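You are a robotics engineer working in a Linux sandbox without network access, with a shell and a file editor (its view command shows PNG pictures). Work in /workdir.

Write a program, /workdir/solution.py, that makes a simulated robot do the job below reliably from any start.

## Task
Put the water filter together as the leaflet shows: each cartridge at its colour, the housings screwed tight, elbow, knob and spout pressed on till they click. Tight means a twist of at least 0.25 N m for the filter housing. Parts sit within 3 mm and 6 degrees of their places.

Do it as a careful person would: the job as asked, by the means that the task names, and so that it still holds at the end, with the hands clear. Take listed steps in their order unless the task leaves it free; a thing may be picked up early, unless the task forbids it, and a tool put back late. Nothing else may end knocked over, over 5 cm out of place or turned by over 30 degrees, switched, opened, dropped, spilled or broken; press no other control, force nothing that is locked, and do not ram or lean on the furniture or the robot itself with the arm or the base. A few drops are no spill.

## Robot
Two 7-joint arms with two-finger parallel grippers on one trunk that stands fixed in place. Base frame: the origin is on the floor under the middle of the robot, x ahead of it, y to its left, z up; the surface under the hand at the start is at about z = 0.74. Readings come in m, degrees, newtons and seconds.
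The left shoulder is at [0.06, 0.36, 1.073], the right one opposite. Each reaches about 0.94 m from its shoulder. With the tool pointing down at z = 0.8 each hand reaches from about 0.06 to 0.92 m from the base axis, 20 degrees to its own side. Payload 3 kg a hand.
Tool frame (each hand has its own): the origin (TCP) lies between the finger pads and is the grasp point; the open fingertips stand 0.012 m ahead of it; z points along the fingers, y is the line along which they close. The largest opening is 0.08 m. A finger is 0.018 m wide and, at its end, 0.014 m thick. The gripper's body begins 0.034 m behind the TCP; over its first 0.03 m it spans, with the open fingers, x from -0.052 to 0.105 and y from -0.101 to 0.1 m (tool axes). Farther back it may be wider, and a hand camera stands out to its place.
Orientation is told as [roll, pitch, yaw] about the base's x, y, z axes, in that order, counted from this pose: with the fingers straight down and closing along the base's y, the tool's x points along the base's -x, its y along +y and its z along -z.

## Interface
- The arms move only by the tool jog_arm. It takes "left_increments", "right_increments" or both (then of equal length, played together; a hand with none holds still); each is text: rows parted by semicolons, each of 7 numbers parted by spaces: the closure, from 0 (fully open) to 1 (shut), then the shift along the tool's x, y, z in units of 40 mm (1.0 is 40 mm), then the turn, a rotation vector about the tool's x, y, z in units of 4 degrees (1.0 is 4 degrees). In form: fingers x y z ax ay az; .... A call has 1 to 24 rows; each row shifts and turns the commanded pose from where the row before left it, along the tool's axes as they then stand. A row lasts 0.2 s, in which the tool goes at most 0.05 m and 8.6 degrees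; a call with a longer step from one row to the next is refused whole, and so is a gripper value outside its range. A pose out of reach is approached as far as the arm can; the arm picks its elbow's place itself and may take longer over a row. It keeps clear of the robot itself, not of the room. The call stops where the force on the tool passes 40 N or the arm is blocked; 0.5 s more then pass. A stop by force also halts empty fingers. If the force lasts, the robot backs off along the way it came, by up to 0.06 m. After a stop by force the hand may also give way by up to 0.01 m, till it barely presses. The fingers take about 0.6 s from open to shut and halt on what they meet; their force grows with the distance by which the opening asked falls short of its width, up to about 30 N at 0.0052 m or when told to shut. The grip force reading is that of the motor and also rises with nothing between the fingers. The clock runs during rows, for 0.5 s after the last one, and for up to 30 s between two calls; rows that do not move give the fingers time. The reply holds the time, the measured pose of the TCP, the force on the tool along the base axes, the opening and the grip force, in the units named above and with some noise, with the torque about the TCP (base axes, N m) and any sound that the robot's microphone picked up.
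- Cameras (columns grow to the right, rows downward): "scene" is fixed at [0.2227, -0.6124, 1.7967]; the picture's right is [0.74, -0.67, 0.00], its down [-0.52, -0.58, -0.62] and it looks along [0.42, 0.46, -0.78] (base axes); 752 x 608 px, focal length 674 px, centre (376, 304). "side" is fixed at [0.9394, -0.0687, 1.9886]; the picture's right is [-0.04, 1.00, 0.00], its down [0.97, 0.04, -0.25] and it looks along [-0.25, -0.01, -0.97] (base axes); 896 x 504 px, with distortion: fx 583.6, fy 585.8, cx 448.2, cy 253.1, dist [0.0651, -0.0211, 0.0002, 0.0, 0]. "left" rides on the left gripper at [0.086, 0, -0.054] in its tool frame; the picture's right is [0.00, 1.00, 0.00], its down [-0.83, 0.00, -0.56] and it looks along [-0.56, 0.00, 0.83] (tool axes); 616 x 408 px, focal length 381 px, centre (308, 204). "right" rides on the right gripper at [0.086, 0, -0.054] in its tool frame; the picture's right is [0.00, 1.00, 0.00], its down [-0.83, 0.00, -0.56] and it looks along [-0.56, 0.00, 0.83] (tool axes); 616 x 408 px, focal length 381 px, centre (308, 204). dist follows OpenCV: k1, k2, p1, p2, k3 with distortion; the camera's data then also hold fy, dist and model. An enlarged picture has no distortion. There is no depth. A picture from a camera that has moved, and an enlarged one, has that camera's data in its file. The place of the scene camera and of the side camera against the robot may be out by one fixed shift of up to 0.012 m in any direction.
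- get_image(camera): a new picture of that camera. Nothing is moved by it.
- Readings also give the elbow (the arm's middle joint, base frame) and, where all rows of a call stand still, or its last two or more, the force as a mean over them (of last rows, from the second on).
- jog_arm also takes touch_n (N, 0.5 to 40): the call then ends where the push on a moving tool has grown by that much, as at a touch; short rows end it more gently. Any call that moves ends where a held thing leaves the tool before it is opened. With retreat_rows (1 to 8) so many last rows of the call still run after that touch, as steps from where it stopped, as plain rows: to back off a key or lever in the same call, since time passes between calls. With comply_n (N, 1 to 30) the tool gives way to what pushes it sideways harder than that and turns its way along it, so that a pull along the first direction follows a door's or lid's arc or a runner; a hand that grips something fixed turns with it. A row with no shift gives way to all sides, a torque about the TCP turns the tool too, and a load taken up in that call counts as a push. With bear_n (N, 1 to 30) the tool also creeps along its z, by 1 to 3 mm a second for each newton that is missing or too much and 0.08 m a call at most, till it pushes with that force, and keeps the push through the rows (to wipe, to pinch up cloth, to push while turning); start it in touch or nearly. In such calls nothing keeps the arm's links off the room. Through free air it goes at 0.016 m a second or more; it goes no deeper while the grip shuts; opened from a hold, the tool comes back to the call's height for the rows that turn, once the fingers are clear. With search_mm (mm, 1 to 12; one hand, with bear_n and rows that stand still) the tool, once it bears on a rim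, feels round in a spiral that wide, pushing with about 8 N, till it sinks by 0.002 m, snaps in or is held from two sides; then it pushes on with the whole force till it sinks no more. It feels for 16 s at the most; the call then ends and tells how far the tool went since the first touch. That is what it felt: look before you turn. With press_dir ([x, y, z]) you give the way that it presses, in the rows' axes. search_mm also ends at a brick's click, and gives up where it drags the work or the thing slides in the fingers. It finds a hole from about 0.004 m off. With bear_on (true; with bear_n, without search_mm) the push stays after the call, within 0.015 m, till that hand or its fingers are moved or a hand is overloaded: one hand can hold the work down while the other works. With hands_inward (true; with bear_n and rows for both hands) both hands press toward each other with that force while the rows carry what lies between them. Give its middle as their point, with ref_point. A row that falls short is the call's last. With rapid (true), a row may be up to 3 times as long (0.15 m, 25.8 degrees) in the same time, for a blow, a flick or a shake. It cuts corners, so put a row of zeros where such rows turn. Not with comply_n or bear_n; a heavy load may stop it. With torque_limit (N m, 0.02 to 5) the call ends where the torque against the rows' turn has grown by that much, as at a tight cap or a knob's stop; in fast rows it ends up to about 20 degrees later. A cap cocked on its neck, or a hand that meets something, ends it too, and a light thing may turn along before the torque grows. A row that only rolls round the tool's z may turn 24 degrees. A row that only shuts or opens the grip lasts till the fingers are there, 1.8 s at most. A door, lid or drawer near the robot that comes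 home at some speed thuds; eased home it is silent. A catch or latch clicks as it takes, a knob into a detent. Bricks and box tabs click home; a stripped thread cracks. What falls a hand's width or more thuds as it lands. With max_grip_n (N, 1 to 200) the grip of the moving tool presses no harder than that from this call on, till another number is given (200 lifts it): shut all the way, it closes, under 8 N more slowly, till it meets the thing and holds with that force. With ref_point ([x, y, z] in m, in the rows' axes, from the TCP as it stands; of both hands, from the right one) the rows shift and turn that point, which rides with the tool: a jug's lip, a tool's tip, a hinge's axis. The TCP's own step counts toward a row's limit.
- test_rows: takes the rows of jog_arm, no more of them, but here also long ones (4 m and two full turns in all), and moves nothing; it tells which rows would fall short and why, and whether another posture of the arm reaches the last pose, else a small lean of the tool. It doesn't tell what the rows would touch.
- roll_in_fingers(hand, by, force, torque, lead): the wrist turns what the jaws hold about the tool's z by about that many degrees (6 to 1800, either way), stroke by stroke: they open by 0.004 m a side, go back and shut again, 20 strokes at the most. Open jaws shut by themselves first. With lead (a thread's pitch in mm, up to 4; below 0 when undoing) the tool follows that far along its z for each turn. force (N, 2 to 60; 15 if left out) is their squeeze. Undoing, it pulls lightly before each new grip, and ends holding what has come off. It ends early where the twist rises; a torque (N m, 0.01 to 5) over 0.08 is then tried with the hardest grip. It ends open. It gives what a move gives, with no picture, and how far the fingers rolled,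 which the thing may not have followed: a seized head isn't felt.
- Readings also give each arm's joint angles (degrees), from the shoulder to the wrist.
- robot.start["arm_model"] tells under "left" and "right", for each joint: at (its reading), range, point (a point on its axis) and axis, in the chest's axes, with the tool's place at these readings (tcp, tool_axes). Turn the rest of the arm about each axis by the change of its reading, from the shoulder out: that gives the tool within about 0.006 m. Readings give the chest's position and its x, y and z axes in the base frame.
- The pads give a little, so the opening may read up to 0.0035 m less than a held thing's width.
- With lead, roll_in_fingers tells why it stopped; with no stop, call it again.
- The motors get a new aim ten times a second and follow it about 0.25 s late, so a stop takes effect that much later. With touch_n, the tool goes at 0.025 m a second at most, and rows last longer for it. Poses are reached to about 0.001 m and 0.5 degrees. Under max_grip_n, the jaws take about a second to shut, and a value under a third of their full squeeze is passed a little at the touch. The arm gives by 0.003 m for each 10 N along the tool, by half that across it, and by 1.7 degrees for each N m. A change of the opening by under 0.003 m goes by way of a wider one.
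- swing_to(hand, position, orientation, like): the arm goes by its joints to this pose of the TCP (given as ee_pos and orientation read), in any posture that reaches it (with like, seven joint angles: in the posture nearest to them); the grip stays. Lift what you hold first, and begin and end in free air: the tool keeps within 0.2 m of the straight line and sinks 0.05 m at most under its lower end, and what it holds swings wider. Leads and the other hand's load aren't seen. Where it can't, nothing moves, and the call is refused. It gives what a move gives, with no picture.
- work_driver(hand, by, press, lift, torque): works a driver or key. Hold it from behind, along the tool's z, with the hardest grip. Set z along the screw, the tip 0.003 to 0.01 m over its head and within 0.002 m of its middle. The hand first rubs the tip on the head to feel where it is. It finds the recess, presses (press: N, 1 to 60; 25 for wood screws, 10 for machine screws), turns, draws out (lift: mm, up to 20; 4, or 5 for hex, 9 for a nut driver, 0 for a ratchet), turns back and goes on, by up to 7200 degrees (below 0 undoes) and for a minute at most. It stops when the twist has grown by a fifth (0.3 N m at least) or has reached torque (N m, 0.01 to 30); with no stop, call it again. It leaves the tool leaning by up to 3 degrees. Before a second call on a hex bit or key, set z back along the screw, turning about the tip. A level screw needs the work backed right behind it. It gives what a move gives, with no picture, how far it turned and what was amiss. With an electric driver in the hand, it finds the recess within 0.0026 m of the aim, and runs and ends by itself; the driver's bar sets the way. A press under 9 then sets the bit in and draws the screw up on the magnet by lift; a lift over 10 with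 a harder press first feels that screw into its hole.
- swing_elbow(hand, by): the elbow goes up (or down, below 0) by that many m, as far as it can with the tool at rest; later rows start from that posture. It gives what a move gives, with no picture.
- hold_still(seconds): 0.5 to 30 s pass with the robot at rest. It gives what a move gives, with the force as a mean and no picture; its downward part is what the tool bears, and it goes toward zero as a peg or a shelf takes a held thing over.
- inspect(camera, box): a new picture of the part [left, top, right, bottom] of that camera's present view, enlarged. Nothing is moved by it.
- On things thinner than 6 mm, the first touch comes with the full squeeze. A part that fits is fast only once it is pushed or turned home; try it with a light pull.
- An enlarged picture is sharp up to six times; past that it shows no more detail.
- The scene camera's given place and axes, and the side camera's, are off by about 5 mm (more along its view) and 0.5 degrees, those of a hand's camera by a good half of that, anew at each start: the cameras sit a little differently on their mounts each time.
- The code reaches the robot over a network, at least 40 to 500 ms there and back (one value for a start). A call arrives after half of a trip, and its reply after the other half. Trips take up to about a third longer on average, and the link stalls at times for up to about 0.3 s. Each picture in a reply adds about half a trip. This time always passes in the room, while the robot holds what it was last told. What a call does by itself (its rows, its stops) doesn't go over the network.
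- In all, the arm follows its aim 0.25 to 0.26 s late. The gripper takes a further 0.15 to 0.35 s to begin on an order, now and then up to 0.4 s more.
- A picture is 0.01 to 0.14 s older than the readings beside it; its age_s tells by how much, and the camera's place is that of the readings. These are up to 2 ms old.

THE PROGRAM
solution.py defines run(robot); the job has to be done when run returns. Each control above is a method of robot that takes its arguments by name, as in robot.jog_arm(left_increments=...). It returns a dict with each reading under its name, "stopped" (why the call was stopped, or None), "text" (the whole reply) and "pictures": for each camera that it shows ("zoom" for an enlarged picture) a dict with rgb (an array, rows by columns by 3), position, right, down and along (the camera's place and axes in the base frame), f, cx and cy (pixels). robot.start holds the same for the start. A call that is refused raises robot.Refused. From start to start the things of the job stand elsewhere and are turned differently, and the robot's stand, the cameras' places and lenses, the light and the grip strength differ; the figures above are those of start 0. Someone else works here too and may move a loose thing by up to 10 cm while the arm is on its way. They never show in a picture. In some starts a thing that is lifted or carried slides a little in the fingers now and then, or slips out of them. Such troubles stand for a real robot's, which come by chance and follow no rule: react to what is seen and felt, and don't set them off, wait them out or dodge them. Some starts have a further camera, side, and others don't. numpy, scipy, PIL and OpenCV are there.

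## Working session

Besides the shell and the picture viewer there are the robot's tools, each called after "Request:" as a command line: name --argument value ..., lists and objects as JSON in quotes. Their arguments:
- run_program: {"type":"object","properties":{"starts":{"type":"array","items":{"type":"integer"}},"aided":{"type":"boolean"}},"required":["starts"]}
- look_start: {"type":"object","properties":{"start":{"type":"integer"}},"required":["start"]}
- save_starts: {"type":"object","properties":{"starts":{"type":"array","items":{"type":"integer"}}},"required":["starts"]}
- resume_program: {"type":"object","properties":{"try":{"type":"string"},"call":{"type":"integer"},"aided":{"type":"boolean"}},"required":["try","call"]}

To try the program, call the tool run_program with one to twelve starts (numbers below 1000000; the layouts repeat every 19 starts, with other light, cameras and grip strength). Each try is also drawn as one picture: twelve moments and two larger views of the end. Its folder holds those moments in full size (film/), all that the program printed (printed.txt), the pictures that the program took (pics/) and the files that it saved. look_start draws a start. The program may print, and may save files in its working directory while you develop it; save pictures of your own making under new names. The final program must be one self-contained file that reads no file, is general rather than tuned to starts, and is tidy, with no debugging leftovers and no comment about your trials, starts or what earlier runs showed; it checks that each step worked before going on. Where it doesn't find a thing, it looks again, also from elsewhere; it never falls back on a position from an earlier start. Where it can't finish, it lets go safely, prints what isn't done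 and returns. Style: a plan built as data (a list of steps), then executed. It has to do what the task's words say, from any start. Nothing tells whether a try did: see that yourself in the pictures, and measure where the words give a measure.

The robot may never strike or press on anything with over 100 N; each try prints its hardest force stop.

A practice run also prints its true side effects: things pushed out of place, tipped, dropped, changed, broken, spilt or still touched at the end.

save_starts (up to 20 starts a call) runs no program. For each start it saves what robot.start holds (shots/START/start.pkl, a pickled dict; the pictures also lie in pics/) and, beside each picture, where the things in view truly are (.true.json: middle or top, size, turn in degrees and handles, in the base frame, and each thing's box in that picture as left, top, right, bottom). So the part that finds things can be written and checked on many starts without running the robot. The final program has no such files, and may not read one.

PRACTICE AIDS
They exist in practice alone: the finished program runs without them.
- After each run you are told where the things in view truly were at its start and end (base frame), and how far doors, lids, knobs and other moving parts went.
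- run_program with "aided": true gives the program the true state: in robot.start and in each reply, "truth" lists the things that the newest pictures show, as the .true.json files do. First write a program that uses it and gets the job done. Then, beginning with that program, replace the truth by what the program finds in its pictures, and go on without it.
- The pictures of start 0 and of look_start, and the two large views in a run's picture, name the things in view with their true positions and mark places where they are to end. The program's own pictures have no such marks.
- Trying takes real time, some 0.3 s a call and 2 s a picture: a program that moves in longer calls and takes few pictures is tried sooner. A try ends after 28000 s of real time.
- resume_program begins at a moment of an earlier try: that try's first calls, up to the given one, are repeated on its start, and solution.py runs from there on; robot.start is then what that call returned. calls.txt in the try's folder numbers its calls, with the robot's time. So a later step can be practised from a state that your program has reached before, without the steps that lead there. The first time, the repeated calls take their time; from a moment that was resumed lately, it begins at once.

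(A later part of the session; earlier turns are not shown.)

```bash
cd /workdir; cat src/50_plan.py src/60_scene.py src/70_planner.py
```

```text
# ---------------------------------------------------------------------------------------- the plan

@dataclass(frozen=True)
class Step:
    """One part onto its seat.  Heights (mm) are those of the part's underside over the table."""
    name: str
    shape: Shape
    spot: tuple
    rim: float
    let_go: float
    home: float
    finish: str
    facing: float = None


BASE, LEAFLET = base_shape(), leaflet_shape()
CARTRIDGE_BOARD = board_shape(*[(x, -55, 21, 25) for x in (-95, 0, 95)])
HOUSING_BOARD = board_shape((-112, 54, 21, 11), (107, 76, 30, 6))
RING, HOUSING, STRAINER = ring_shape(), housing_shape(), strainer_shape()
ELBOW, KNOB, SPOUT = elbow_shape(), knob_shape(), spout_shape()
CARTRIDGES = {colour: cartridge_shape(colour) for colour in NECKS}

PLAN = [
    *[Step(f"sealing ring over the {colour} neck", RING, spot, rim=53, let_go=41, home=34, finish="lay")
      for colour, spot in NECKS.items()],
    *[Step(f"{colour} cartridge at its colour", CARTRIDGES[colour], spot, rim=53, let_go=34, home=34, finish="lay")
      for colour, spot in NECKS.items()],
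    *[Step(f"housing screwed tight over the {colour} cartridge", HOUSING, spot, rim=53, let_go=48, home=39, finish="screw")
      for colour, spot in NECKS.items()],
    Step("strainer in the inlet", STRAINER, PORT, rim=49, let_go=38, home=34, finish="lay"),
    Step("elbow clicked onto the inlet", ELBOW, PORT, rim=49, let_go=34, home=34, finish="click", facing=90),
    Step("knob clicked onto its stem", KNOB, STEM, rim=54, let_go=37.5, home=37.5, finish="click"),
    Step("spout clicked onto its post", SPOUT, POST, rim=56, let_go=34, home=34, finish="click", facing=-90),
]


# --------------------------------------------------------------------------------------- the scene

CONVINCING = 0.29


@dataclass(eq=False)
class Thing:
    shape: Shape
    pose: np.ndarray = None
    step: Step = None
    last_seen: np.ndarray = None

    @property
    def middle(self):
        return placed(self.pose, self.shape.middle)


class Scene:
    """What is known of the table.  A thing's pose is None while it is missing; a part at home has its step."""

    def __init__(self):
        self.base, self.leaflet = Thing(BASE), Thing(LEAFLET)
        self.boards = {1: Thing(CARTRIDGE_BOARD), -1: Thing(HOUSING_BOARD)}
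        order = [HOUSING, *CARTRIDGES.values(), RING, KNOB, ELBOW, STRAINER, SPOUT]
        self.parts = [Thing(shape) for shape in sorted((step.shape for step in PLAN), key=order.index)]
        self.room = Solids(boxes=[block((0, 2000), (-2000, 2000), (0, TABLE / MM))])
        self.beyond = Solids()

    def solids(self, *without):
        things = [self.base, self.leaflet, *self.boards.values(), *self.parts]
        return sum((thing.shape.solids.at(thing.pose) for thing in things
                    if thing.pose is not None and thing not in without), self.room)

    def loose(self, shape=None):
        return [part for part in self.parts if not part.step and part.pose is not None and shape in (None, part.shape)]

    def seat(self, step, height, facing=0):
        return self.base.pose @ frame(np.array([*step.spot, height]) * MM) @ turn(Z, facing)

    def seated(self, step):
        return next((part for part in self.parts if part.step is step), None)

    def height(self, part):
        """The height of the part's underside over the table, in millimetres."""
        return (inverse(self.base.pose) @ part.pose)[2, 3] / MM

    def misfit(self, part, step):
        """How far the part is from the axis of the step's seat (mm), how far it leans, and its height."""
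        offset = inverse(self.seat(step, 0)) @ part.pose
        return norm(offset[:2, 3]) / MM, tilt(offset), offset[2, 3] / MM

    def lose(self, part):
        part.last_seen, part.pose, part.step = part.middle, None, None

    def shift_base(self, pose):
        for part in self.parts:
            if part.step:
                part.pose = pose @ inverse(self.base.pose) @ part.pose
        self.base.pose = pose

    def settled(self, pose):
        """The pose, set exactly upright on the surface under it if it nearly is."""
        floors = self.base.pose[2, 3] + np.array([0, BOARD, PEDESTAL]) * MM
        floor = floors[np.abs(floors - pose[2, 3]).argmin()]
        if tilt(pose) > 6 or abs(floor - pose[2, 3]) > 3 * MM:
            return pose
        return frame([*pose[:2, 3], floor]) @ turn(Z, heading(pose))

    def steadied(self, part, pose, views):
        """The pose, refitted as standing on the surface under it if it nearly does."""
        upright = self.settled(pose)
        if upright is pose:
            return pose
        return fit(part.shape, upright, views, NEAR[1:] + FINE, ((2, 2, 0.1), (0.1, 0.1, 5)), self.solids(part))

    def find_base(self, views):
        found = ranked(BASE, Chart(views).candidates(BASE, Solids(), 4), views, Solids(), ((10, 10, 5), (0.5, 0.5, 5)))
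        if not found or found[0][0] < CONVINCING:
            return False
        if self.base.pose is None:
            self.base.pose = found[0][1]
        self.shift_base(found[0][1])
        return True

    def find_furniture(self, views):
        """The leaflet behind the base, the walls by it, and the board on either side."""
        guesses = self.base.pose @ frame(grid([0.17, 0.18], np.arange(-0.06, 0.061, 0.012), [0]))
        self.leaflet.pose = ranked(LEAFLET, guesses, views, self.solids(self.leaflet), ((10, 10, 1), (0.3, 0.3, 2)))[0][1]
        self.room += Solids(boxes=[block((195, 400), (-900, 900), (0, 900), self.leaflet.pose),
                                   block((-700, 400), (640, 900), (0, 900), self.base.pose)])
        self.beyond = Solids(boxes=[block((-900, 900), (-1400, -630), (-50, 300), self.base.pose)])
        chart = Chart(views)
        for side, board in self.boards.items():
            other_side = Solids(boxes=[block((-900, 900), (0, -2000 * side), (-50, 300), self.base.pose)])
            guesses = chart.candidates(board.shape, other_side + self.beyond, 3)
            found = ranked(board.shape, guesses, views, self.solids(board), ((8, 8, 1), (0.2, 0.2, 4)))
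            board.pose = found[0][1] if found and found[0][0] > CONVINCING else None

    def best_twin(self, part, pose, views):
        twins = [pose @ twin for twin in part.shape.twins if tilt(pose @ twin) < 135]
        return ranked(part.shape, twins, views, self.solids(part), (3, 10), NEAR)[:1]

    def find_parts(self, views):
        """Searches the views for every missing part."""
        chart = Chart(views)
        for shape in dict.fromkeys(part.shape for part in self.parts if part.pose is None):
            missing = [part for part in self.parts if part.shape is shape and part.pose is None]
            guesses = chart.candidates(shape, self.solids() + self.beyond, len(missing) + 3)
            for score, pose in ranked(shape, guesses, views, self.solids()):
                if missing and score > CONVINCING - 0.05 and self.plausible(shape, pose):
                    for score, pose in self.best_twin(missing[0], pose, views):
                        if score > CONVINCING:
                            missing.pop(0).pose = self.settled(pose)

    def plausible(self, shape, pose):
        """Whether the shape rests on something there, and in nothing."""
        distances = self.solids().distance(placed(pose, shape.skin[:, :3]))
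        alone = all(norm(placed(pose, shape.middle) - part.middle) > 0.015 for part in self.parts if part.pose is not None)
        return alone and distances.min() < 6 * MM and np.mean(distances < -3.5 * MM) < 0.08

    def review(self, views):
        """Forgets the place of every loose part that the views should show there and do not."""
        for part in self.loose():
            screens = self.solids(part)
            showing = [view for view in views if view.shows(placed(part.pose, part.shape.skin[:, :3]), screens).mean() > 0.7
                       and norm(origin(view.camera) - part.middle) < 0.65]
            if showing:
                score, pose = ranked(part.shape, [part.pose], showing, screens, (2, 3), NEAR)[0]
                if score < 0.55 * CONVINCING:
                    self.lose(part)

    def take_stock(self, views):
        self.review(views)
        if views:
            self.find_parts(views)


# ---------------------------------------------------------------------------------------- planning

SPARE_OPENING = 0.012
STAND_OFF = 0.045
REGRASP_COST = 3.5
SEAT_LOOK = 0.024


def backed(tool, distance):
    return tool @ frame([0, 0, -distance])


def crowding(gap, least, ample):
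    """A cost that starts where a gap is less than ample and is infinite where it is less than least."""
    return np.where(gap < least, np.inf, np.clip((ample - gap) / (ample - least), 0, 1) ** 2)


@cache
def grasp_table(shape):
    """All grasps of a shape by pinch and lean (rows) and azimuth (columns), their widths and own costs."""
    grasps, costs = [], []
    for pinch in shape.pinches:
        tools = pinch.grasps()
        fingers, spread = finger_balls(pinch.width * MM), finger_balls(pinch.width * MM + SPARE_OPENING)
        cost = pinch.cost + 0.6 * (LEANS[:, None] / 60) ** 2 + np.where(np.isin(AZIMUTHS, pinch.azimuths), 0, np.inf)
        cost = cost + np.where(gaps(shape.solids, tools, fingers) < -1.5 * MM, np.inf, 0)
        for distance in 0, 0.015, 0.03, STAND_OFF:
            cost += 0.25 * crowding(gaps(shape.solids, backed(tools, distance), spread), 2 * MM, 5 * MM)
            cost += 0.25 * crowding(gaps(shape.solids, backed(tools, distance), PALM), 3 * MM, 8 * MM)
        foot = origin(inverse(tools @ CAMERA_MOUNT))
        cost += 0.8 * (np.abs(foot[..., 1]) > 0.5 * foot[..., 2])
        grasps.append(tools)
        costs.append(cost)
    widths = np.repeat([pinch.width * MM for pinch in shape.pinches], len(LEANS))
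    return np.concatenate(grasps), widths, np.concatenate(costs)


@dataclass(eq=False)
class Site:
    """A place where a part may be put: what it costs to reach it there, and from there on, for each turn of it."""
    pose: np.ndarray
    onward: np.ndarray
    step: Step = None
    final: bool = False
    access: np.ndarray = None

    def options(self):
        return np.array([np.roll(self.access, -index, -1) for index in range(len(AZIMUTHS))])


@dataclass
class Leg:
    """One pick and place."""
    cost: float
    arm: Arm
    start: np.ndarray
    grasp: np.ndarray
    width: float
    site: Site
    facing: float


class Planner:
    """Chooses hands, grasps and stopping places, so that hand and forearm keep clear of the scene."""

    def __init__(self, scene, arms):
        self.scene, self.arms = scene, arms
        self.failed = []

    def room_cost(self, tools, widths, obstacles):
        """How cramped the hand is at the poses, on its way in and on its way up."""
        costs = np.zeros(len(tools))
        for way, opened in ((np.eye(4), False), (frame([0, 0, -0.02]), False), (frame([0, 0, -STAND_OFF]), True)):
            for rise in (0, 0.03, 0.07) if way[2, 3] != -0.02 else (0,):
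                for width in np.unique(widths):
                    left = np.flatnonzero(np.isfinite(costs) & (widths == width))
                    poses = moved(tools[left] @ way, rise * Z)
                    fingers = finger_balls(FULL_OPENING if opened else width + SPARE_OPENING)
                    costs[left] = np.maximum(costs[left], crowding(gaps(obstacles, poses, fingers), 0.5 * MM, 7 * MM)
                                             + 2 * crowding(gaps(obstacles, poses, PALM), 4 * MM, 20 * MM))
        return costs

    def arm_cost(self, arm, tools, obstacles):
        joints, reached = arm.linkage.solve(tools)
        cost = 0.5 * arm.linkage.strain(joints) + crowding(arm.linkage.forearm_gap(joints, obstacles), 0, 0.04)
        cost += 1.5 * np.clip(-arm.side * tools[:, 1, 3] - 0.05, 0, None)
        for other, tool in self.failed:
            if other is arm:
                alike = (np.degrees(norm(turn_vector(tools @ inverse(tool)))) < 18) & (norm(origin(tools - tool)) < 0.02)
                cost += 1.5 * alike
        return np.where(reached, cost, np.inf), joints

    def access(self, shape, pose, obstacles, wanted=True):
        """For each arm and grasp, the cost of having the hand on a part at the pose."""
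        grasps, widths, own = grasp_table(shape)
        costs = np.full((len(self.arms),) + own.shape, np.inf)
        rows, columns = np.nonzero(np.isfinite(own).any(1, keepdims=True) & np.ones(own.shape, bool) & wanted)
        tools = pose @ grasps[rows, columns]
        room = np.where(tools[:, 2, 2] < 0.1, 0, np.inf)
        room[room == 0] = self.room_cost(tools[room == 0], widths[rows][room == 0], obstacles)
        for cost, arm in zip(costs, self.arms):
            fits = np.isfinite(room) & (norm(placed(tools, [0, 0, -0.3]) - arm.linkage.shoulder) < 0.9)
            if fits.any():
                cost[rows[fits], columns[fits]] = room[fits] + self.arm_cost(arm, tools[fits], obstacles)[0]
        return costs

    def turns_that_fit(self, part, pose):
        """Zero for the turns in which the part at the pose is clear of the other parts, else infinite."""
        others = sum((other.shape.solids.at(other.pose) for other in self.scene.parts
                      if other is not part and other.pose is not None), Solids())
        outer = part.shape.skin[norm(part.shape.skin[:, :2]) > 0.03]
        if not len(outer):
            return np.zeros(len(AZIMUTHS))
        return np.where(gaps(others, pose @ turn(Z, AZIMUTHS), outer) > 6 * MM, 0, np.inf)

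    def free_spots(self, part, around):
        """Two spots on the bare table, roomy and near the given point."""
        spots = grid(np.arange(0.40, self.scene.base.pose[0, 3] - 0.11, 0.02), np.arange(-0.5, 0.51, 0.02), [0.0])
        spots[:, 2] = self.scene.base.pose[2, 3]
        things = self.scene.solids(part)
        things = Solids(things.rods, things.boxes[1:])
        room = things.distance(spots[:, None] + np.array([0.005, 0.04, 0.09])[:, None] * Z, 0.14).min(1)
        rating = np.where(room > 0.05, room - 0.25 * norm(spots[:, :2] - around), -np.inf)
        for _ in range(2):
            if np.isfinite(rating.max()):
                best = spots[rating.argmax()]
                rating[norm(spots - best) < 0.12] = -np.inf
                yield best

    def table_sites(self, part, around):
        """Sites on free spots: upright if the part can stand, and lying as it lies but facing other ways."""
        for number, spot in enumerate(self.free_spots(part, around)):
            if part.shape is not SPOUT:
                yield Site(frame(spot), np.zeros(len(AZIMUTHS)))
            if tilt(part.pose) > 45 and number == 0:
                axis = part.pose[:3, 2]
                level = spin(np.radians(90 - tilt(part.pose)) * unit(np.cross(Z, axis))) @ frame(axes=part.pose[:3, :3])
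                for bearing in 135, 180, 225:
                    pose = turn(Z, bearing - np.degrees(np.arctan2(axis[1], axis[0]))) @ level
                    shift = spot - placed(pose, part.shape.middle)
                    shift[2] = spot[2] - placed(pose, part.shape.skin[:, :3])[:, 2].min()
                    yield Site(moved(pose, shift), np.where(AZIMUTHS == 0, 1.0, np.inf))

    def goal_site(self, step):
        facing = np.zeros(len(AZIMUTHS)) if step.facing is None else np.where(AZIMUTHS == step.facing % 360, 0, np.inf)
        return Site(self.scene.seat(step, step.let_go), facing, step, final=True)

    def first_leg(self, part, goals, stops=(), without=()):
        """The first leg of the cheapest way to bring the part to one of the goals, by way of stops if need be."""
        shape, obstacles = part.shape, self.scene.solids(part, *without)
        grasps, widths, own = grasp_table(shape)
        starts = [part.pose]
        if shape in CARTRIDGES.values() and tilt(part.pose) > 30:
            starts.append(part.pose @ shape.upside_down)
        picks = np.array([self.access(shape, start, obstacles, np.isfinite(own)) for start in starts]) + own
        if not np.isfinite(picks).any():
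            return None
        sites, leg, stops = list(goals), None, iter(stops)
        for regrasps in range(4):
            for site in sites:
                if site.access is None:
                    site.access = self.access(shape, site.pose, obstacles)
            ahead = np.array([site.options() for site in sites])
            if regrasps == 0:
                values = np.array([site.onward for site in sites])
            else:
                entry = np.array([site.onward for site in sites])
                stopping = entry + REGRASP_COST + (ahead + own + held).min((2, 3, 4))
                values = np.where(np.array([site.final for site in sites])[:, None], entry, stopping)
            totals = (ahead + values[..., None, None, None]).reshape((-1,) + ahead.shape[2:])
            held = totals.min(0)
            start, arm, row, column = np.unravel_index((picks + held).argmin(), picks.shape)
            cost = (picks + held).min()
            if np.isfinite(cost):
                site, facing = divmod(totals[:, arm, row, column].argmin(), len(AZIMUTHS))
                leg = Leg(cost, self.arms[arm], starts[start], grasps[row, column], widths[row], sites[site], AZIMUTHS[facing])
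                if cost < picks.min() + (regrasps + 1) * REGRASP_COST + 1:
                    break
            sites += list(stops)
        return leg

    def toward_seat(self, part, step, without=()):
        def stops():
            yield from self.table_sites(part, [0.52, 0])
            if step.facing is not None:
                pose = self.scene.seat(step, step.rim - 8)
                yield Site(pose, 0.5 + self.turns_that_fit(part, pose), step)

        return self.first_leg(part, [self.goal_site(step)], stops(), without)

    def out_of_the_way(self, part):
        sites = list(self.table_sites(part, [0.44, 0.6 * part.pose[1, 3]]))
        for site in sites:
            site.final, site.onward = True, site.onward * REGRASP_COST
        return self.first_leg(part, sites) if sites else None

    def next_move(self, step):
        """The part to move next for the step, and its leg: the step's own part, or one that is in the way."""
        scene = self.scene
        seat = origin(scene.seat(step, step.home))
        own_parts = sorted(scene.loose(step.shape), key=lambda part: norm(part.middle - seat))
        for part in self.must_go_first(step):
            leg = self.out_of_the_way(part)
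            if leg:
                return part, leg
        legs = []
        for part in own_parts:
            legs += [(part, leg) for leg in [self.toward_seat(part, step)] if leg]
            if legs and legs[-1][1].cost < 2:
                break
        if legs:
            return min(legs, key=lambda pair: pair[1].cost)
        for part in own_parts:
            near = [other for other in scene.loose() if other is not part and
                    min(norm(other.middle - part.middle), norm(other.middle - seat)) < 0.17]
            for other in sorted(near, key=lambda other: norm(other.middle - part.middle)):
                if self.toward_seat(part, step, without=[other]):
                    leg = self.out_of_the_way(other)
                    if leg:
                        return other, leg
        raise Trouble("no grasp reaches it")

    def longest_stroke(self, part):
        """The arm, and its grasps on a seated housing's cap in clockwise order, for the longest turn in one go."""
        grasps, widths, own = grasp_table(part.shape)
        pose, obstacles, strokes = frame(origin(part.pose)), self.scene.solids(part), []
        for row in np.flatnonzero(np.abs(LEANS) <= 30):
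            tools = pose @ grasps[row, ::-1]
            room = self.room_cost(tools, np.full(len(tools), widths[row]), obstacles)
            for arm in self.arms:
                cost, joints = self.arm_cost(arm, tools, obstacles)
                usable = room + cost < 2.5
                linked = usable & np.roll(usable, -1) & (np.abs(np.roll(joints, -1, 0) - joints).max(1) < np.radians(25))
                for first in np.flatnonzero(linked & ~np.roll(linked, 1)):
                    run = (first + np.arange(np.roll(linked, -first).argmin() + 1)) % len(tools)
                    strokes.append((len(run) * (1 - abs(LEANS[row]) / 60) - (room + cost)[run].mean(), arm, grasps[row, ::-1][run]))
        if not strokes:
            raise Trouble("no hand can turn it")
        return max(strokes, key=lambda stroke: stroke[0])[1:]

    def must_go_first(self, step):
        """Loose parts that lie on the step's seat, or that could hardly be picked up once the step is done."""
        seated = step.shape.solids.at(self.scene.seat(step, step.home))
        column = Solids([upright_rod(*step.spot, step.home, 200, 32)]).at(self.scene.base.pose)
        for part in self.scene.loose():
            if part.shape is step.shape:
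                continue
            gap = gaps(column, part.pose, part.shape.skin)
            if gap < 0.004:
                yield part
            elif gap < 0.1 and step.shape is not RING:
                own = grasp_table(part.shape)[2]
                now, later = ((self.access(part.shape, part.pose, obstacles, np.isfinite(own)) + own).min()
                              for obstacles in (self.scene.solids(part), self.scene.solids(part) + seated))
                if later > now + 2:
                    yield part
```

```bash
cd /workdir; cat src/80_worker.py src/85_fitter.py
```

```text
# ------------------------------------------------------------------------------ moving and looking

CRUISING = 0.14
CLEARANCE = 0.02
GENTLE = 0.012

# Where the left hand's camera stands and what it looks at, from the base; the right hand mirrors them.
OVERVIEWS = [((-0.30, 0.10, 0.45), (-0.02, 0.10)), ((-0.20, 0.25, 0.45), (0.05, 0.0))]
CLOSE_UPS = [((-0.22, 0.0, 0.18), (0, 0)), ((-0.11, 0.16, 0.25), (0, 0)), ((-0.08, 0.03, 0.30), (0, 0))]
SURVEYS = [[((-0.10, 0.12, 0.45), (0.02, 0.40)), ((-0.10, 0.33, 0.44), (0.10, 0.36)),
            ((-0.07, 0.44, 0.42), (0.06, 0.15)), ((-0.42, 0.32, 0.44), (-0.18, 0.33))],
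           [((-0.05, 0.05, 0.36), (0.08, 0.05)), ((-0.02, 0.22, 0.36), (0.14, 0.25)), ((-0.02, 0.45, 0.36), (0.14, 0.45)),
            ((-0.25, 0.48, 0.36), (-0.10, 0.48)), ((-0.25, 0.25, 0.36), (-0.10, 0.25)), ((-0.33, 0.08, 0.36), (-0.22, 0.05))]]


class Worker:
    """The robot's two arms and what they know: carries hands about and takes pictures."""

    def __init__(self, robot):
        self.robot, readings = robot, dict(robot.start)
        self.arms = [Arm(robot, name, readings) for name in ("left", "right")]
        self.scene = Scene()
        self.planner = Planner(self.scene, self.arms)

    def check(self, arm, stopped, what):
        """Raises Trouble if the load is gone or the move was stopped."""
        if arm.load:
            arm.load.pose = arm.tool @ arm.hold
            if arm.opening < 0.004:
                raise Trouble(f"the {arm.load.shape.name} slipped out")
        if stopped:
            raise Trouble(f"{what}: {stopped}")

    def hover(self, arm, goal):
        """Brings the hand over the goal, on a course that is clear of everything known."""
        for other in self.arms:
            if other is not arm and apart(other.tool, other.home)[0] > 0.1 and goal is not arm.home:
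                self.park(other)
        joints, reached = arm.linkage.solve(goal[None])
        if not reached[0]:
            raise Trouble("out of reach")
        cloud, obstacles, courses = arm.cloud(), self.scene.solids(arm.load), []
        hanging = min((rotated(pose, cloud[:, :3])[:, 2] - cloud[:, 3]).min() for pose in (arm.aim, goal))
        for height in TABLE + CRUISING - hanging + np.arange(0, 0.2, 0.03):
            course = arm.course(goal, joints[0], height)
            postures, reached = arm.linkage.solve(course, np.linspace(arm.joints, joints[0], len(course)))
            course[~reached] = arm.linkage.forward(postures[~reached])[0]
            clear = gaps(obstacles, course, cloud)
            courses.append((min(clear.min(), CLEARANCE), -height, course, postures))
            if clear.min() >= min(CLEARANCE, 0.8 * clear[0], 0.8 * clear[-1]):
                break
        _, _, course, postures = max(courses, key=lambda option: option[:2])
        stopped = arm.go(course[0]) if apart(arm.aim, course[0])[0] > 0.005 else None
        stopped = stopped or arm.go(course[1:], rest=1)
        if stopped == "fell short":
            arm.swing(course[-1], postures[-1])
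            stopped = None
        self.check(arm, stopped, "crossing")
        sunk = arm.linkage.forward(postures[-1])[1][3, 2] - arm.read("elbow")[2]
        if sunk > 0.025:
            arm.readings.update(self.robot.swing_elbow(hand=arm.name, by=float(sunk)))

    def sink(self, arm, goal):
        self.check(arm, arm.go(goal, GENTLE, rest=2), "coming down")

    def park(self, arm):
        self.hover(arm, arm.home)
        self.check(arm, arm.go(arm.home), "parking")

    def look(self, arm, points=None):
        """A view from the hand, enlarged round the points if any are given."""
        if points is None:
            return View(self.robot.get_image(camera=arm.name)["pictures"][arm.name], arm)
        lens = self.robot.start["pictures"][arm.name]
        size = np.array(lens["rgb"].shape[1::-1])
        local = placed(inverse(arm.tool @ arm.mount @ arm.lens), points)
        pixels = np.clip(local[:, :2] / np.maximum(local[:, 2:], 0.01) * lens["f"] + [lens["cx"], lens["cy"]], 0, size)
        half = size / 2 * np.clip(((np.ptp(pixels, axis=0) + 40) / size).max(), 1 / 4, 1)
        middle = np.clip((pixels.min(0) + pixels.max(0)) / 2, half, size - half)
        box = np.round([*(middle - half), *(middle + half)]).tolist()
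        return View(self.robot.inspect(camera=arm.name, box=box)["pictures"]["zoom"], arm)

    def view_from(self, arm, eye, target):
        """A view of the target from the eye, or from as near to it as the hand can safely get."""
        shifts = np.linspace(0, 0.2, 21)[:, None] * unit((arm.linkage.shoulder - eye) * [1, 1, 0])
        eyes = eye + np.vstack([shifts, shifts + 0.05 * Z, shifts + 0.1 * Z])
        along = unit(target - eyes)
        right = unit(np.cross(Z, along))
        tools = frame(eyes, np.stack([right, np.cross(along, right), along], -1)) @ inverse(arm.mount)
        obstacles = self.scene.solids(arm.load)
        usable = (self.planner.arm_cost(arm, tools, obstacles)[0] < 1.5) & (gaps(obstacles, tools, arm.cloud()) > 0.035)
        if not usable.any():
            return []
        self.hover(arm, tools[usable.argmax()])
        if apart(arm.aim, tools[usable.argmax()])[0] > 0.003:
            self.sink(arm, tools[usable.argmax()])
        return [self.look(arm)]

    def views_from(self, arm, centre, stations):
        mirror = np.array([1, arm.side, 1])
        return [view for eye, target in stations
                for view in self.view_from(arm, centre + mirror * eye, centre + mirror * [*target, 0.02])]

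    def find_base(self, arms):
        """Looks over the table in front of the robot till the base is seen."""
        ahead, views = np.array([0.72, 0, TABLE]), []
        for station in OVERVIEWS:
            for arm in arms:
                views += self.views_from(arm, ahead, [station])
                if views and self.scene.find_base(views):
                    return views
        raise Trouble("the base is not to be seen")

    def get_ready(self):
        """Finds the base, fits both cameras' mounts to it, and finds all else."""
        scene = self.scene
        for arm in self.arms:
            arm.grip(FULL_OPENING)
            self.park(arm)
        self.arms[0].wait(1)
        for arm in self.arms:
            arm.mount = inverse(arm.tool) @ self.look(arm).mount
        self.find_base(self.arms)
        close, wide = [], []
        for arm in self.arms:
            views = self.views_from(arm, origin(scene.base.pose), OVERVIEWS[:1] + CLOSE_UPS)
            close += views
            wide += [views[0], views[-1], *self.views_from(arm, origin(scene.base.pose), SURVEYS[0])]
        scene.base.pose = fit(BASE, scene.base.pose, close, (8, 6, 5, 4) + NEAR + FINE[-2:], (10, (0.3, 0.3, 5)), Solids(),
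                              calibrate=self.arms)
        scene.find_furniture(wide)
        scene.find_parts(wide)

    def search(self, shape):
        """Looks for a missing part of the shape: round where it was last seen, then all over the table."""
        scene = self.scene
        missing = [part for part in scene.parts if part.shape is shape and part.pose is None]
        for part in missing:
            if part.last_seen is not None and part.pose is None:
                spot = np.append(part.last_seen[:2], TABLE)
                arm = max(self.arms, key=lambda arm: arm.side * spot[1])
                views = self.views_from(arm, spot, [((-0.14, 0.1, 0.34), (0, 0)), ((-0.14, -0.1, 0.34), (0, 0))])
                scene.take_stock(views)
        for stations in SURVEYS:
            if not scene.loose(shape):
                scene.take_stock([view for arm in self.arms for view in
                                  self.views_from(arm, origin(scene.base.pose), OVERVIEWS[:1] + CLOSE_UPS[-1:] + stations)])
        if not scene.loose(shape):
            raise Trouble(f"no {shape.name} is to be seen")


# -------------------------------------------------------------------------------------- the skills

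TIGHT = 0.36
PITCH = 3 * MM


class Fitter(Worker):
    """Picks parts up, puts them on their seats and finishes them there."""

    def watch(self, arm, part, views, slack=(4, 5)):
        """Takes a close view of a part that rests, and refits it.  Raises Trouble if it is not there."""
        scene = self.scene
        views = views + [self.look(arm, placed(part.pose, part.shape.skin[:, :3]))]
        score, pose = ranked(part.shape, [part.pose], views, scene.solids(part), slack, WIDE[1:] + FINE)[0]
        if score < 0.7 * CONVINCING:
            scene.lose(part)
            raise Trouble(f"the {part.shape.name} is not where it was")
        part.pose = scene.steadied(part, pose, views)

    def pick(self, part, leg):
        arm, part.pose = leg.arm, leg.start
        arm.closure = 0
        self.hover(arm, backed(part.pose @ leg.grasp, STAND_OFF))
        views = [self.look(arm)]
        self.scene.review(views)
        if part.pose is None:
            raise Trouble(f"the {part.shape.name} is not where it was")
        self.sink(arm, backed(part.pose @ leg.grasp, STAND_OFF))
        self.watch(arm, part, views)
        shift, swivel = apart(part.pose @ leg.grasp, leg.start @ leg.grasp)
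        if shift > 0.008 or swivel > 12:
            raise Trouble(f"the {part.shape.name} lies otherwise than planned")
        tool = part.pose @ leg.grasp
        arm.closure = 1 - min((leg.width + SPARE_OPENING) / FULL_OPENING, 1)
        arm.go(backed(tool, STAND_OFF - 0.005), rest=2)
        touched = arm.go(tool, rest=1, touch_n=8)
        if apart(arm.tool, tool)[0] > 0.003:
            self.planner.failed.append((arm, tool))
            raise Trouble(f"reaching for the {part.shape.name}: {touched}")
        arm.grip(0, max_grip_n=200)
        if abs(arm.opening - leg.width) > 0.004:
            self.planner.failed.append((arm, tool))
            raise Trouble(f"the fingers closed to {arm.opening:.3f} m on the {part.shape.name}")
        arm.load, arm.hold, part.step = part, centred(inverse(arm.tool) @ part.pose, leg.grasp), None
        self.check(arm, arm.go(moved(arm.aim, 0.03 * Z), GENTLE), "lifting")

    def see_load(self, arm, view):
        """Refits the load's pose in the fingers; if it has slid, the fit is let off its leash."""
        part, screens = arm.load, self.scene.solids(arm.load)
        expected = view.tool @ arm.hold
        firm = fit(part.shape, expected, [view], NEAR[2:] + FINE, ((0.6, 0.3, 0.6), (0.4, 1.0, 1.0)), screens, view.tool)
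        options = [(1.15 * support(part.shape, firm, [view], screens), firm)]
        if options[0][0] < 0.6:
            for slide, swivel in grid([0, 0.004, 0.01], [0, -8, 8, -20, 20]):
                guess = view.tool @ frame([0, 0, slide]) @ turn(Y, swivel) @ arm.hold
                pose = fit(part.shape, guess, [view], WIDE[1:] + FINE, ((5, 0.4, 5), (1, 10, 2)), screens, view.tool)
                options.append((support(part.shape, pose, [view], screens), pose))
        arm.hold = inverse(view.tool) @ max(options, key=lambda option: option[0])[1]
        part.pose = arm.tool @ arm.hold

    def see_base(self, view, slack):
        scene = self.scene
        screens = scene.solids(scene.base)
        pose = fit(BASE, scene.base.pose, [view], WIDE[1:] + FINE if slack > 2 else NEAR[1:] + FINE,
                   ((slack, slack, 0.15), (0.05, 0.05, 0.5 * slack)), screens)
        if support(BASE, pose, [view], screens, whole=False) < 0.3:
            return False
        scene.shift_base(pose)
        return True

    def presented(self, arm, seat, step):
        """The tool's pose that puts the load on the seat; a round part keeps the turn that it has."""
        if step is None or step.facing is None:
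            seat = seat @ turn(Z, heading(inverse(seat) @ arm.tool @ arm.hold))
        return seat @ inverse(arm.hold)

    def put_on_seat(self, arm, step, facing):
        scene, part = self.scene, arm.load
        self.hover(arm, scene.seat(step, step.rim + SEAT_LOOK / MM, facing) @ inverse(arm.hold))
        view = self.look(arm)
        self.see_load(arm, view)
        if not self.see_base(view, 5):
            self.find_base([arm])
            self.hover(arm, scene.seat(step, step.rim + SEAT_LOOK / MM, facing) @ inverse(arm.hold))
        goal = self.presented(arm, scene.seat(step, step.rim + SEAT_LOOK / MM, facing), step)
        arm.go(moved(goal, max(arm.aim[2, 3] - goal[2, 3], 0) * Z), rest=1)
        self.sink(arm, goal)
        mouth = placed(scene.seat(step, step.rim), grid(*[[-0.03, 0.03]] * 2, [0]) * 0.8)
        view = self.look(arm, np.vstack([mouth, placed(arm.tool @ arm.hold, part.shape.skin[part.shape.skin[:, 2] < 0.05, :3])]))
        self.see_load(arm, view)
        self.see_base(view, 1.5)
        goal = self.presented(arm, scene.seat(step, step.rim + 3, facing), step)
        self.sink(arm, goal)
        arm.settle(goal, origin(arm.hold))
        bottom = step.home if facing == step.facing or step.facing is None else step.rim - 8
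        self.check(arm, None, "")
        arm.go(moved(arm.aim, (bottom - 1 - step.rim - 3) * MM * Z), touch_n=5)
        self.check(arm, None, "")
        if scene.height(part) > step.rim - 2.5:
            arm.play([arm.aim] * 2, bear_n=8, search_mm=4, press_dir=rotated(inverse(arm.aim), -Z).tolist())
            self.check(arm, None, "")
        if scene.height(part) > step.rim - 2.5:
            raise Trouble(f"the {part.shape.name} does not go onto its seat")

    def put_on_table(self, arm, pose):
        self.hover(arm, moved(pose, 0.02 * Z) @ inverse(arm.hold))
        view = self.look(arm)
        self.see_load(arm, view)
        self.sink(arm, moved(pose, 0.012 * Z) @ inverse(arm.hold))
        arm.go(moved(arm.aim, -0.018 * Z), touch_n=3)
        self.check(arm, None, "")

    def let_go(self, arm):
        """Opens the fingers and draws them back till the camera has the part in view."""
        part, arm.load = arm.load, None
        arm.grip(arm.opening + SPARE_OPENING)
        stopped = arm.go(backed(arm.aim, STAND_OFF), GENTLE)
        arm.closure = 0
        self.check(arm, stopped or arm.play([arm.aim], rest=2), "letting go")
        return part

    def carry(self, part, leg):
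        """One leg: pick the part up, put it down, and see where it has come to rest."""
        arm, step = leg.arm, leg.site.step
        self.pick(part, leg)
        if step:
            self.put_on_seat(arm, step, wrapped(leg.facing))
        else:
            self.put_on_table(arm, leg.site.pose @ turn(Z, leg.facing))
        if step and leg.site.final and step.finish == "click":
            self.click(arm, step)
        self.let_go(arm)
        self.watch(arm, part, [])
        if step and leg.site.final:
            shift, lean, height = self.scene.misfit(part, step)
            if shift < 2.5 and lean < 5 and height < step.let_go + 2:
                part.step = step

    def click(self, arm, step):
        for force in 10, 20, 30:
            arm.go(moved(arm.aim, -0.02 * Z), touch_n=force)
            arm.wait()
        arm.go(moved(arm.aim, 0.006 * Z), touch_n=4)
        arm.wait()

    def screw(self, part, step):
        scene = self.scene
        arm, grasps = self.planner.longest_stroke(part)
        arm.closure = 1 - (0.0554 + SPARE_OPENING) / FULL_OPENING
        part.pose = scene.seat(step, scene.height(part))
        self.hover(arm, backed(part.pose @ grasps[0], STAND_OFF))
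        self.sink(arm, backed(part.pose @ grasps[0], STAND_OFF))
        arm.go(part.pose @ grasps[0], rest=1, touch_n=8)
        sweep, axis = 10 * (len(grasps) - 1), part.pose[:3, 2]

        def turned(degrees, pace, **options):
            count = int(np.ceil(abs(degrees) / pace))
            angles = np.linspace(0, degrees, count + 1)[1:]
            poses = moved(about(origin(part.pose), turn(axis, -angles)) @ arm.aim,
                          -np.maximum(angles, 0)[:, None] / 360 * PITCH * axis)
            return arm.play(poses, **options)

        for stroke in range(int(1500 / sweep) + 2):
            arm.settle(about(origin(part.pose), turn(axis, heading(arm.tool @ inverse(part.pose @ grasps[0])))) @ part.pose @ grasps[0], np.zeros(3))
            arm.grip(0, max_grip_n=5)
            begin = arm.aim
            stopped = turned(sweep, 20, rapid=True, torque_limit=0.12)
            done = -heading(arm.aim @ inverse(begin)) % 360
            part.pose = moved(part.pose, -done / 360 * PITCH * axis)
            if stopped:
                arm.grip(0, max_grip_n=200)
                for _ in range(3):
                    turned(4, 1)
                    arm.wait()
                    if abs(arm.read("moment") @ axis) > TIGHT:
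                        break
                arm.grip(0.0554 + SPARE_OPENING)
                break
            arm.grip(0.0554 + SPARE_OPENING)
            turned(-done, 24, rapid=True)
        self.let_go(arm)
        self.watch(arm, part, [])
        return True

    def lay(self, part, step):
        return True

    def do(self, step):
        scene = self.scene
        for _ in range(8):
            try:
                part = scene.seated(step)
                if not part:
                    if not scene.loose(step.shape):
                        self.search(step.shape)
                    self.carry(*self.planner.next_move(step))
                elif step.finish != "screw" or self.screw(part, step):
                    return True
            except (Trouble, self.robot.Refused) as trouble:
                print(f"{step.name}: {trouble}")
                self.recover()
        return False

    def recover(self):
        for arm in self.arms:
            if arm.load:
                part = arm.load
                if arm.opening < 0.004:
                    self.scene.lose(part)
                arm.load = None
            if arm.closure:
                arm.grip(arm.opening + SPARE_OPENING)
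                arm.go(backed(arm.aim, STAND_OFF), GENTLE)


def centred(hold, grasp):
    """The part's pose in the tool's frame once the closing pads have squared it up between them."""
    planned = inverse(grasp)
    error = hold @ grasp
    swivel = turn_vector(error)[1]
    return frame(origin(error) * [1, 0, 1]) @ spin(swivel * Y) @ planned


def run(robot):
    fitter = Fitter(robot)
    fitter.get_ready()
    for number, step in enumerate(PLAN):
        if not fitter.do(step):
            print("Not done:", "; ".join(step.name for step in PLAN[number:]))
            break
    for arm in fitter.arms:
        fitter.park(arm)
```

```bash
cd /workdir; cat dev/harness.py dev/lib.py dev/replay.py dev/t_plan.py dev/t_scene.py; ls runs; ls runs/012_start2 | head -30
```

```text
# ================= DEV HARNESS =================
import time as _t, pickle as _pk, traceback as _tb, os as _os, builtins as _bi
_f=open('log.txt','a')
def print(*a):
    _bi.print(*a,file=_f,flush=True)
    if a and not str(a[0]).startswith((' ','#')): _bi.print(*a)
np.set_printoptions(precision=1,suppress=True,linewidth=200)
NAMES={'housing':'filter housing','blue cartridge':'mineral cartridge','black cartridge':'carbon cartridge','white cartridge':'sediment cartridge','ring':'sealing ring','knob':'tap knob','elbow':'inlet elbow','strainer':'thimble strainer','spout':'swivel spout','base':'water filter base'}
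class Proxy:
    def __init__(s,r): s.r=r; s.start=r.start; s.Refused=r.Refused; s.n=0; s.truth=r.start.get('truth'); s.tape=[]; s.t0=_t.time(); s.npic=0
    def __getattr__(s,name):
        f=getattr(s.r,name)
        def call(**k):
            s.n+=1
            try: r=f(**k)
            except s.r.Refused as e:
                print('  ',s.n,name,'REFUSED',e,k); s.n-=1; raise
            if r.get('truth') is not None: s.truth=r['truth']
            s.tape.append((name,k,r))
            h=k.get('hand') or k.get('camera') or ('left' if 'left_increments' in k else 'right' if 'right_increments' in k else s.h); s.h=h
            if name in('get_image','inspect'): s.npic+=1; print('  ',s.n,name,h,k.get('box',''),'pic',s.npic); return r
            rows=k.get(h+'_increments'); o={a:b for a,b in k.items() if 'increments' not in a and a!='hand'}
            extra=[l for l in r['text'].split('\n') if not l.startswith(('left_','right_','chest','time','stops so','left joints','right joints','truth'))]
            print('  ',s.n,f"t{r['time']:.0f}",name[:5],h[0],(rows.count(';')+1,rows[:4]) if rows else '',o or '',np.array(r[h+'_ee_pos'])*1e3,r[h+'_orientation'],'F',r.get(h+'_mean force',r[h+'_wrist_force']),'M',r[h+'_moment'],'w',r[h+'_grip_width'],[e[:150] for e in extra] or '')
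            return r
        return call
def _err(P,th):
    if not P.truth or th.pose is None: return ''
    T=[t for t in P.truth if t['name']==NAMES[th.shape.name]]
    if not T: return 'notruth'
    t=min(T,key=lambda t:norm(th.middle-t['centre'])); return f"err {(th.middle-t['centre'])*1e3} tilt {tilt(th.pose):.1f}/{t.get('tilt')} hd {heading(th.pose):.0f}/{t.get('yaw')}"
def _wrap(cls,name,after=None,before=None):
    f=getattr(cls,name)
    def g(self,*a,**k):
        if before: before(self,*a,**k)
        r=f(self,*a,**k)
        if after: after(self,r,*a,**k)
        return r
    setattr(cls,name,g)
def _sup(self,th,views,**k): return f"sup {support(th.shape,th.pose,views,self.scene.solids(th),**k):.2f}"
_wrap(Fitter,'watch',lambda s,r,arm,part,*a,**k:print('# watch',part.shape.name,origin(part.pose)*1e3,_err(s.robot,part)))
def _b(s,arm,view): s._h=arm.hold
def _a(s,r,arm,view):
    p=view.tool@arm.hold; q=view.tool@s._h
    print('# load',arm.load.shape.name,'dtool',(origin(arm.hold)-origin(s._h))*1e3,np.degrees(turn_vector(arm.hold@inverse(s._h))),f'sup {support(arm.load.shape,p,[view],s.scene.solids(arm.load)):.2f}',_err(s.robot,arm.load))
_wrap(Fitter,'see_load',_a,_b)
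def _b(s,*a): s._p=s.scene.base.pose
_wrap(Fitter,'see_base',lambda s,r,view,*a:print('# base',r,(origin(s.scene.base.pose)-origin(s._p))*1e3,f'{heading(s.scene.base.pose):.2f}',_sup(s,s.scene.base,[view],whole=False),_err(s.robot,s.scene.base)),_b)
def _leg(s,part,leg):
    G,W,O=grasp_table(part.shape); r,c=np.argwhere(np.abs(G-leg.grasp).max((2,3))<1e-9)[0]
    pk=leg.start@leg.grasp; pt=leg.site.pose@turn(Z,leg.facing)@leg.grasp
    print(f"# LEG {part.shape.name} {part.middle*1e3} tilt {tilt(part.pose):.0f} -> {'home' if leg.site.final and leg.site.step else 'seat' if leg.site.step else origin(leg.site.pose)*1e3} {leg.arm.name} p{r//len(LEANS)} a{LEANS[r%len(LEANS)]} t{180-tilt(pk):.0f} r{lean_and_roll(pk)[1]:.0f}/{lean_and_roll(pt)[1]:.0f} c{leg.cost:.1f}")
_wrap(Fitter,'carry',lambda s,r,part,leg:print('# carried',part.shape.name,leg.site.step and np.array(s.scene.misfit(part,leg.site.step)),bool(part.step)),_leg)
_wrap(Fitter,'get_ready',lambda s,r:[print('# found',p.shape.name,None if p.pose is None else p.middle*1e3) for p in s.scene.parts]+[print('# lens',origin(a.lens)*1e3,np.degrees(turn_vector(a.lens)),origin(a.mount)*1e3) for a in s.arms])
def _state(s):
    sc=s.scene; ix=lambda st:None if st is None else PLAN.index(st)
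    return dict(base=sc.base.pose,leaflet=sc.leaflet.pose,boards={k:b.pose for k,b in sc.boards.items()},parts=[(p.pose,ix(p.step),p.last_seen) for p in sc.parts],room=(sc.room.rods,sc.room.boxes),beyond=(sc.beyond.rods,sc.beyond.boxes),
                arms=[dict(aim=a.aim,closure=a.closure,mount=a.mount,lens=a.lens) for a in s.arms],readings={k:v for k,v in s.arms[0].readings.items() if k!='pictures'},n=s.robot.n)
def _ck(s,step):
    i=PLAN.index(step); print(f'# STEP {i} {step.name} at call {s.robot.n} real {_t.time()-s.robot.t0:.0f}s cpu {_t.process_time():.0f}s')
    if 'start0' not in dir(s): s.start0=1; _pk.dump({k:v for k,v in s.robot.start.items()},open('start.pkl','wb'))
    _pk.dump(_state(s),open(f'state{i}.pkl','wb'))
_wrap(Fitter,'do',None,_ck)
EVENTS=[]
def _events(name):
    f=getattr(Fitter,name)
    def g(s,*a,**k):
        ix=lambda p:None if p is None else s.scene.parts.index(p)
        e=dict(kind=name,before=_state(s),hold=[(ix(x.load),x.hold) for x in s.arms],part=next((ix(x) for x in a if isinstance(x,Thing)),None)); EVENTS.append(e)
        try: return f(s,*a,**k)
        finally: e.update(after=_state(s),hold2=[(ix(x.load),x.hold) for x in s.arms],truth=s.robot.truth)
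    setattr(Fitter,name,g)
for _n in('watch','see_load','see_base'): _events(_n)
_run=run
def run(robot):
    P=Proxy(robot)
    if RESUME:
        D=_pk.load(open(f'/workdir/runs/{RESUME[0]}/state{RESUME[1]}.pkl','rb')); S=_pk.load(open(f'/workdir/runs/{RESUME[0]}/start.pkl','rb'))
        P.start=dict(S,**D['readings']); P.n=D['n']
        def ready(s):
            sc=s.scene; sc.base.pose=D['base']; sc.leaflet.pose=D['leaflet']; sc.room=Solids(*D['room']); sc.beyond=Solids(*D['beyond'])
            for k,b in sc.boards.items(): b.pose=D['boards'][k]
            for p,(q,i,l) in zip(sc.parts,D['parts']): p.pose,p.step,p.last_seen=q,None if i is None else PLAN[i],l
            for a,d in zip(s.arms,D['arms']): a.__dict__.update(d); a.linkage=Linkage(S['arm_model'][a.name],np.array(S['chest position']))
        Fitter.get_ready=ready
    do=Fitter.do
    Fitter.do=lambda s,step: True if (RESUME and PLAN.index(step)<RESUME[1]) or (STEPS and PLAN.index(step) not in STEPS) else do(s,step)
    try: _run(P)
    except Exception: print('CRASH',_tb.format_exc())
    print(f'# END real {_t.time()-P.t0:.0f}s cpu {_t.process_time():.0f}s pics {P.npic}')
    _pk.dump((P.start,P.tape),open('tape.pkl','wb')); _pk.dump((P.n-len(P.tape),EVENTS),open('events.pkl','wb'))
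import glob,pickle,time,types,sys
for _f in sorted(glob.glob('/workdir/src/*.py')): exec(compile(open(_f).read(),_f,'exec'))
class FakeArm:
    def __init__(s,n): s.name=n; s.lens=np.eye(4); s.mount=CAMERA_MOUNT
def load(s):
    d=pickle.load(open(f'/workdir/data/{s}.pkl','rb')); arms={n:FakeArm(n) for n in('left','right')}; V=[]
    for p in d['pics']:
        a=arms[p['hand']]; a.tool=p['tool']; a.opening=p['opening']; V.append(View(p,a))
    return d,arms,V
def overlay(v,items,scale=1,crop=None):
    im=np.clip(v.rgb,0,255).astype('u1')
    im=cv2.resize(im,None,fx=scale,fy=scale,interpolation=cv2.INTER_CUBIC)
    for it in items:
        sh,pose=it[:2]; col=it[2] if len(it)>2 else (0,255,0)
        P,_=sh.outline(pose,origin(v.camera)); ok=v.shows(P,sh.opaque.at(pose))
        for u in (v.project(P[ok])[0]+.5)*scale-.5: cv2.circle(im,(int(u[0]*8),int(u[1]*8)),6,col,-1,shift=3)
    if crop is not None:
        c=((v.project(crop[0][None])[0][0]+.5)*scale); im=cv2.getRectSubPix(im,(crop[1],crop[1]),(float(round(c[0]))+.5,float(round(c[1]))+.5))
    return im
def sheet(ims,name,cols=3,s=1):
    h=max(i.shape[0] for i in ims);w=max(i.shape[1] for i in ims)
    ims=[np.pad(i,((0,h-i.shape[0]),(0,w-i.shape[1]),(0,0))) for i in ims]
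    while len(ims)%cols: ims.append(ims[0]*0)
    im=np.vstack([np.hstack(ims[i:i+cols]) for i in range(0,len(ims),cols)])
    cv2.imwrite('/workdir/view/'+name,cv2.resize(im,None,fx=s,fy=s,interpolation=cv2.INTER_AREA)[...,::-1])
def scene_of(s):
    D=pickle.load(open(f'/workdir/data/scene{s}.pkl','rb')); sc=Scene(); sc.base.pose=D['base']; sc.leaflet.pose=D['leaflet']; sc.room=Solids(*D['room'])
    for k,b in sc.boards.items(): b.pose=D['boards'][k]
    for p,q in zip(sc.parts,D['parts']): p.pose=q
    return sc
def loaded(s):
    d,arms,V=load(s); l=pickle.load(open('/workdir/data/cal.pkl','rb'))[s][1]
    for n in arms: arms[n].lens=l[n]
    return d,arms,V
np.set_printoptions(precision=2,suppress=True,linewidth=200)
NAMES={'housing':'filter housing','blue cartridge':'mineral cartridge','black cartridge':'carbon cartridge','white cartridge':'sediment cartridge','ring':'sealing ring','knob':'tap knob','elbow':'inlet elbow','strainer':'thimble strainer','spout':'swivel spout','base':'water filter base'}
class Run:
    def __init__(s,name):
        s.start,s.tape=pickle.load(open(f'/workdir/runs/{name}/tape.pkl','rb')); s.off,s.events=pickle.load(open(f'/workdir/runs/{name}/events.pkl','rb'))
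    def fitter(s,e,when='before'):
        D=e[when]; f=Fitter(types.SimpleNamespace(start=s.start)); sc=f.scene
        sc.base.pose=D['base']; sc.leaflet.pose=D['leaflet']; sc.room=Solids(*D['room']); sc.beyond=Solids(*D['beyond'])
        for k,b in sc.boards.items(): b.pose=D['boards'][k]
        for p,(q,i,l) in zip(sc.parts,D['parts']): p.pose,p.step,p.last_seen=q,None if i is None else PLAN[i],l
        f.arms[0].readings.update(D['readings'])
        for a,d,(i,h) in zip(f.arms,D['arms'],e['hold' if when=='before' else 'hold2']): a.__dict__.update(d); a.hold=h; a.load=None if i is None else sc.parts[i]
        return f
    def view(s,f,n):
        name,k,r=s.tape[n-1-s.off]; a=f.arms[k['camera']=='right']; return View(list(r['pictures'].values())[0],a)
    def event(s,n,kind=None):
        return next(e for e in s.events if e['after']['n']==n and kind in(None,e['kind']))
    def show(s,n,kind=None,scale=2):
        e=s.event(n,kind); f0,f1=s.fitter(e),s.fitter(e,'after'); v=s.view(f1,n); items=[]
        for f,col in(f0,(255,255,0)),(f1,(0,255,0)):
            a=f.arms[v.arm.name=='right']
            if e['kind']=='see_load': items.append((a.load.shape,v.tool@a.hold,col))
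            elif e['kind']=='see_base': items.append((BASE,f.scene.base.pose,col))
            elif f.scene.parts[e['part']].pose is not None: items.append((f.scene.parts[e['part']].shape,f.scene.parts[e['part']].pose,col))
        return overlay(v,items,scale)
import sys,os,pickle
run=sys.argv[1]; start,tape=pickle.load(open(f'/workdir/runs/{run}/tape.pkl','rb'))
os.makedirs('/tmp/rp',exist_ok=True); os.chdir('/tmp/rp'); open('log.txt','w')
class R:
    class Refused(Exception): pass
    def __init__(s): s.start=start; s.i=0
    def __getattr__(s,n):
        def f(**k):
            name,_,r=tape[s.i]; s.i+=1; assert name==n and s.i<int(sys.argv[2]),(s.i,name,n); return r
        return f
G={}; exec(open('/workdir/solution.py').read(),G); G['run'](R())
os.system(f'cp events.pkl /workdir/runs/{run}/')
from lib import *
for s in map(int,sys.argv[1:]):
    st=pickle.load(open(f'/workdir/shots/{s}/start.pkl','rb')); rob=types.SimpleNamespace(start=st)
    arms=[Arm(rob,n,dict(st)) for n in('left','right')]
    sc=scene_of(s); pl=Planner(sc,arms); out=[]; t0=time.time()
    for step in PLAN:
        for k in range(6):
            if not sc.loose(step.shape): out.append(f'{step.shape.name}:MISSING'); break
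            try: part,leg=pl.next_move(step)
            except Trouble as e: out.append(f'{step.shape.name}:FAIL'); break
            G,W,O=grasp_table(part.shape); r,c=np.argwhere(np.abs(G-leg.grasp).max((2,3))<1e-9)[0]
            pk=leg.start@leg.grasp; pt=leg.site.pose@turn(Z,leg.facing)@leg.grasp
            fin=leg.site.final and leg.site.step is step
            out.append(f"{part.shape.name[:3]}{'' if fin else '>seat' if leg.site.step else '>stand' if tilt(leg.site.pose)<5 else '>lie'}:{leg.arm.name[0]} p{r//len(LEANS)} a{LEANS[r%len(LEANS)]} t{180-tilt(pk):.0f} r{lean_and_roll(pk)[1]:.0f}/{lean_and_roll(pt)[1]:.0f} c{leg.cost:.1f}")
            part.pose=leg.site.pose@turn(Z,leg.facing)
            if fin: part.step=step; part.pose=sc.seat(step,step.home,leg.facing); break
    print(s,f'{time.time()-t0:.0f}s',' | '.join(out),flush=True)
from lib import *
cal=pickle.load(open('/workdir/data/cal.pkl','rb'))
NAMES={'housing':'filter housing','blue cartridge':'mineral cartridge','black cartridge':'carbon cartridge','white cartridge':'sediment cartridge','ring':'sealing ring','knob':'tap knob','elbow':'inlet elbow','strainer':'thimble strainer','spout':'swivel spout','leaflet':'leaflet'}
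for s in map(int,sys.argv[1:]):
    d,arms,V=load(s); t0=time.time(); base,l=cal[s]
    for n in arms: arms[n].lens=l[n]
    W=[V[i] for i in(0,3,4,5,6,7,8,11,12,13,14,15)]
    sc=Scene(); sc.base.pose=base; sc.find_furniture(W); t1=time.time(); sc.find_parts(W)
    txt=''
    for p in sc.parts+[sc.leaflet]:
        if p.pose is None: txt+=f' {p.shape.name}:MISSING'; continue
        t=min([t for t in d['truth'] if t['name']==NAMES[p.shape.name]],key=lambda t:norm(p.middle-t['centre'])); e=(p.middle-t['centre'])*1e3
        if p is sc.leaflet: e[0]+=22
        txt+=f" {p.shape.name[:3]}:{merit(p.shape,p.pose,W,sc.solids(p)):.2f}"+(f'(BAD {e.round()})' if norm(e)>6 else '')
    print(s,txt,[b.pose is not None for b in sc.boards.values()],f'{t1-t0:.0f}s {time.time()-t1:.0f}s',flush=True)
    pickle.dump(dict(base=base,leaflet=sc.leaflet.pose,boards={k:b.pose for k,b in sc.boards.items()},parts=[p.pose for p in sc.parts],room=(sc.room.rods,sc.room.boxes)),open(f'/workdir/data/scene{s}.pkl','wb'))
002_start0
003_start8
004_start12
005_start11
006_start11
007_start0
007_start1
007_start7
008_start10
008_start2
008_start3
008_start4
008_start5
008_start6
008_start8
008_start9
009_start11
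009_start12
009_start13
009_start14
009_start15
009_start16
009_start17
009_start18
011_start2
011_start6
012_start2
012_start6
013_start6
calls.txt
film
film.png
log.txt
pics
printed.txt
solution.py
start.pkl
state0.pkl
state1.pkl
state2.pkl
state3.pkl
state4.pkl
state5.pkl
state6.pkl
tape.pkl
```

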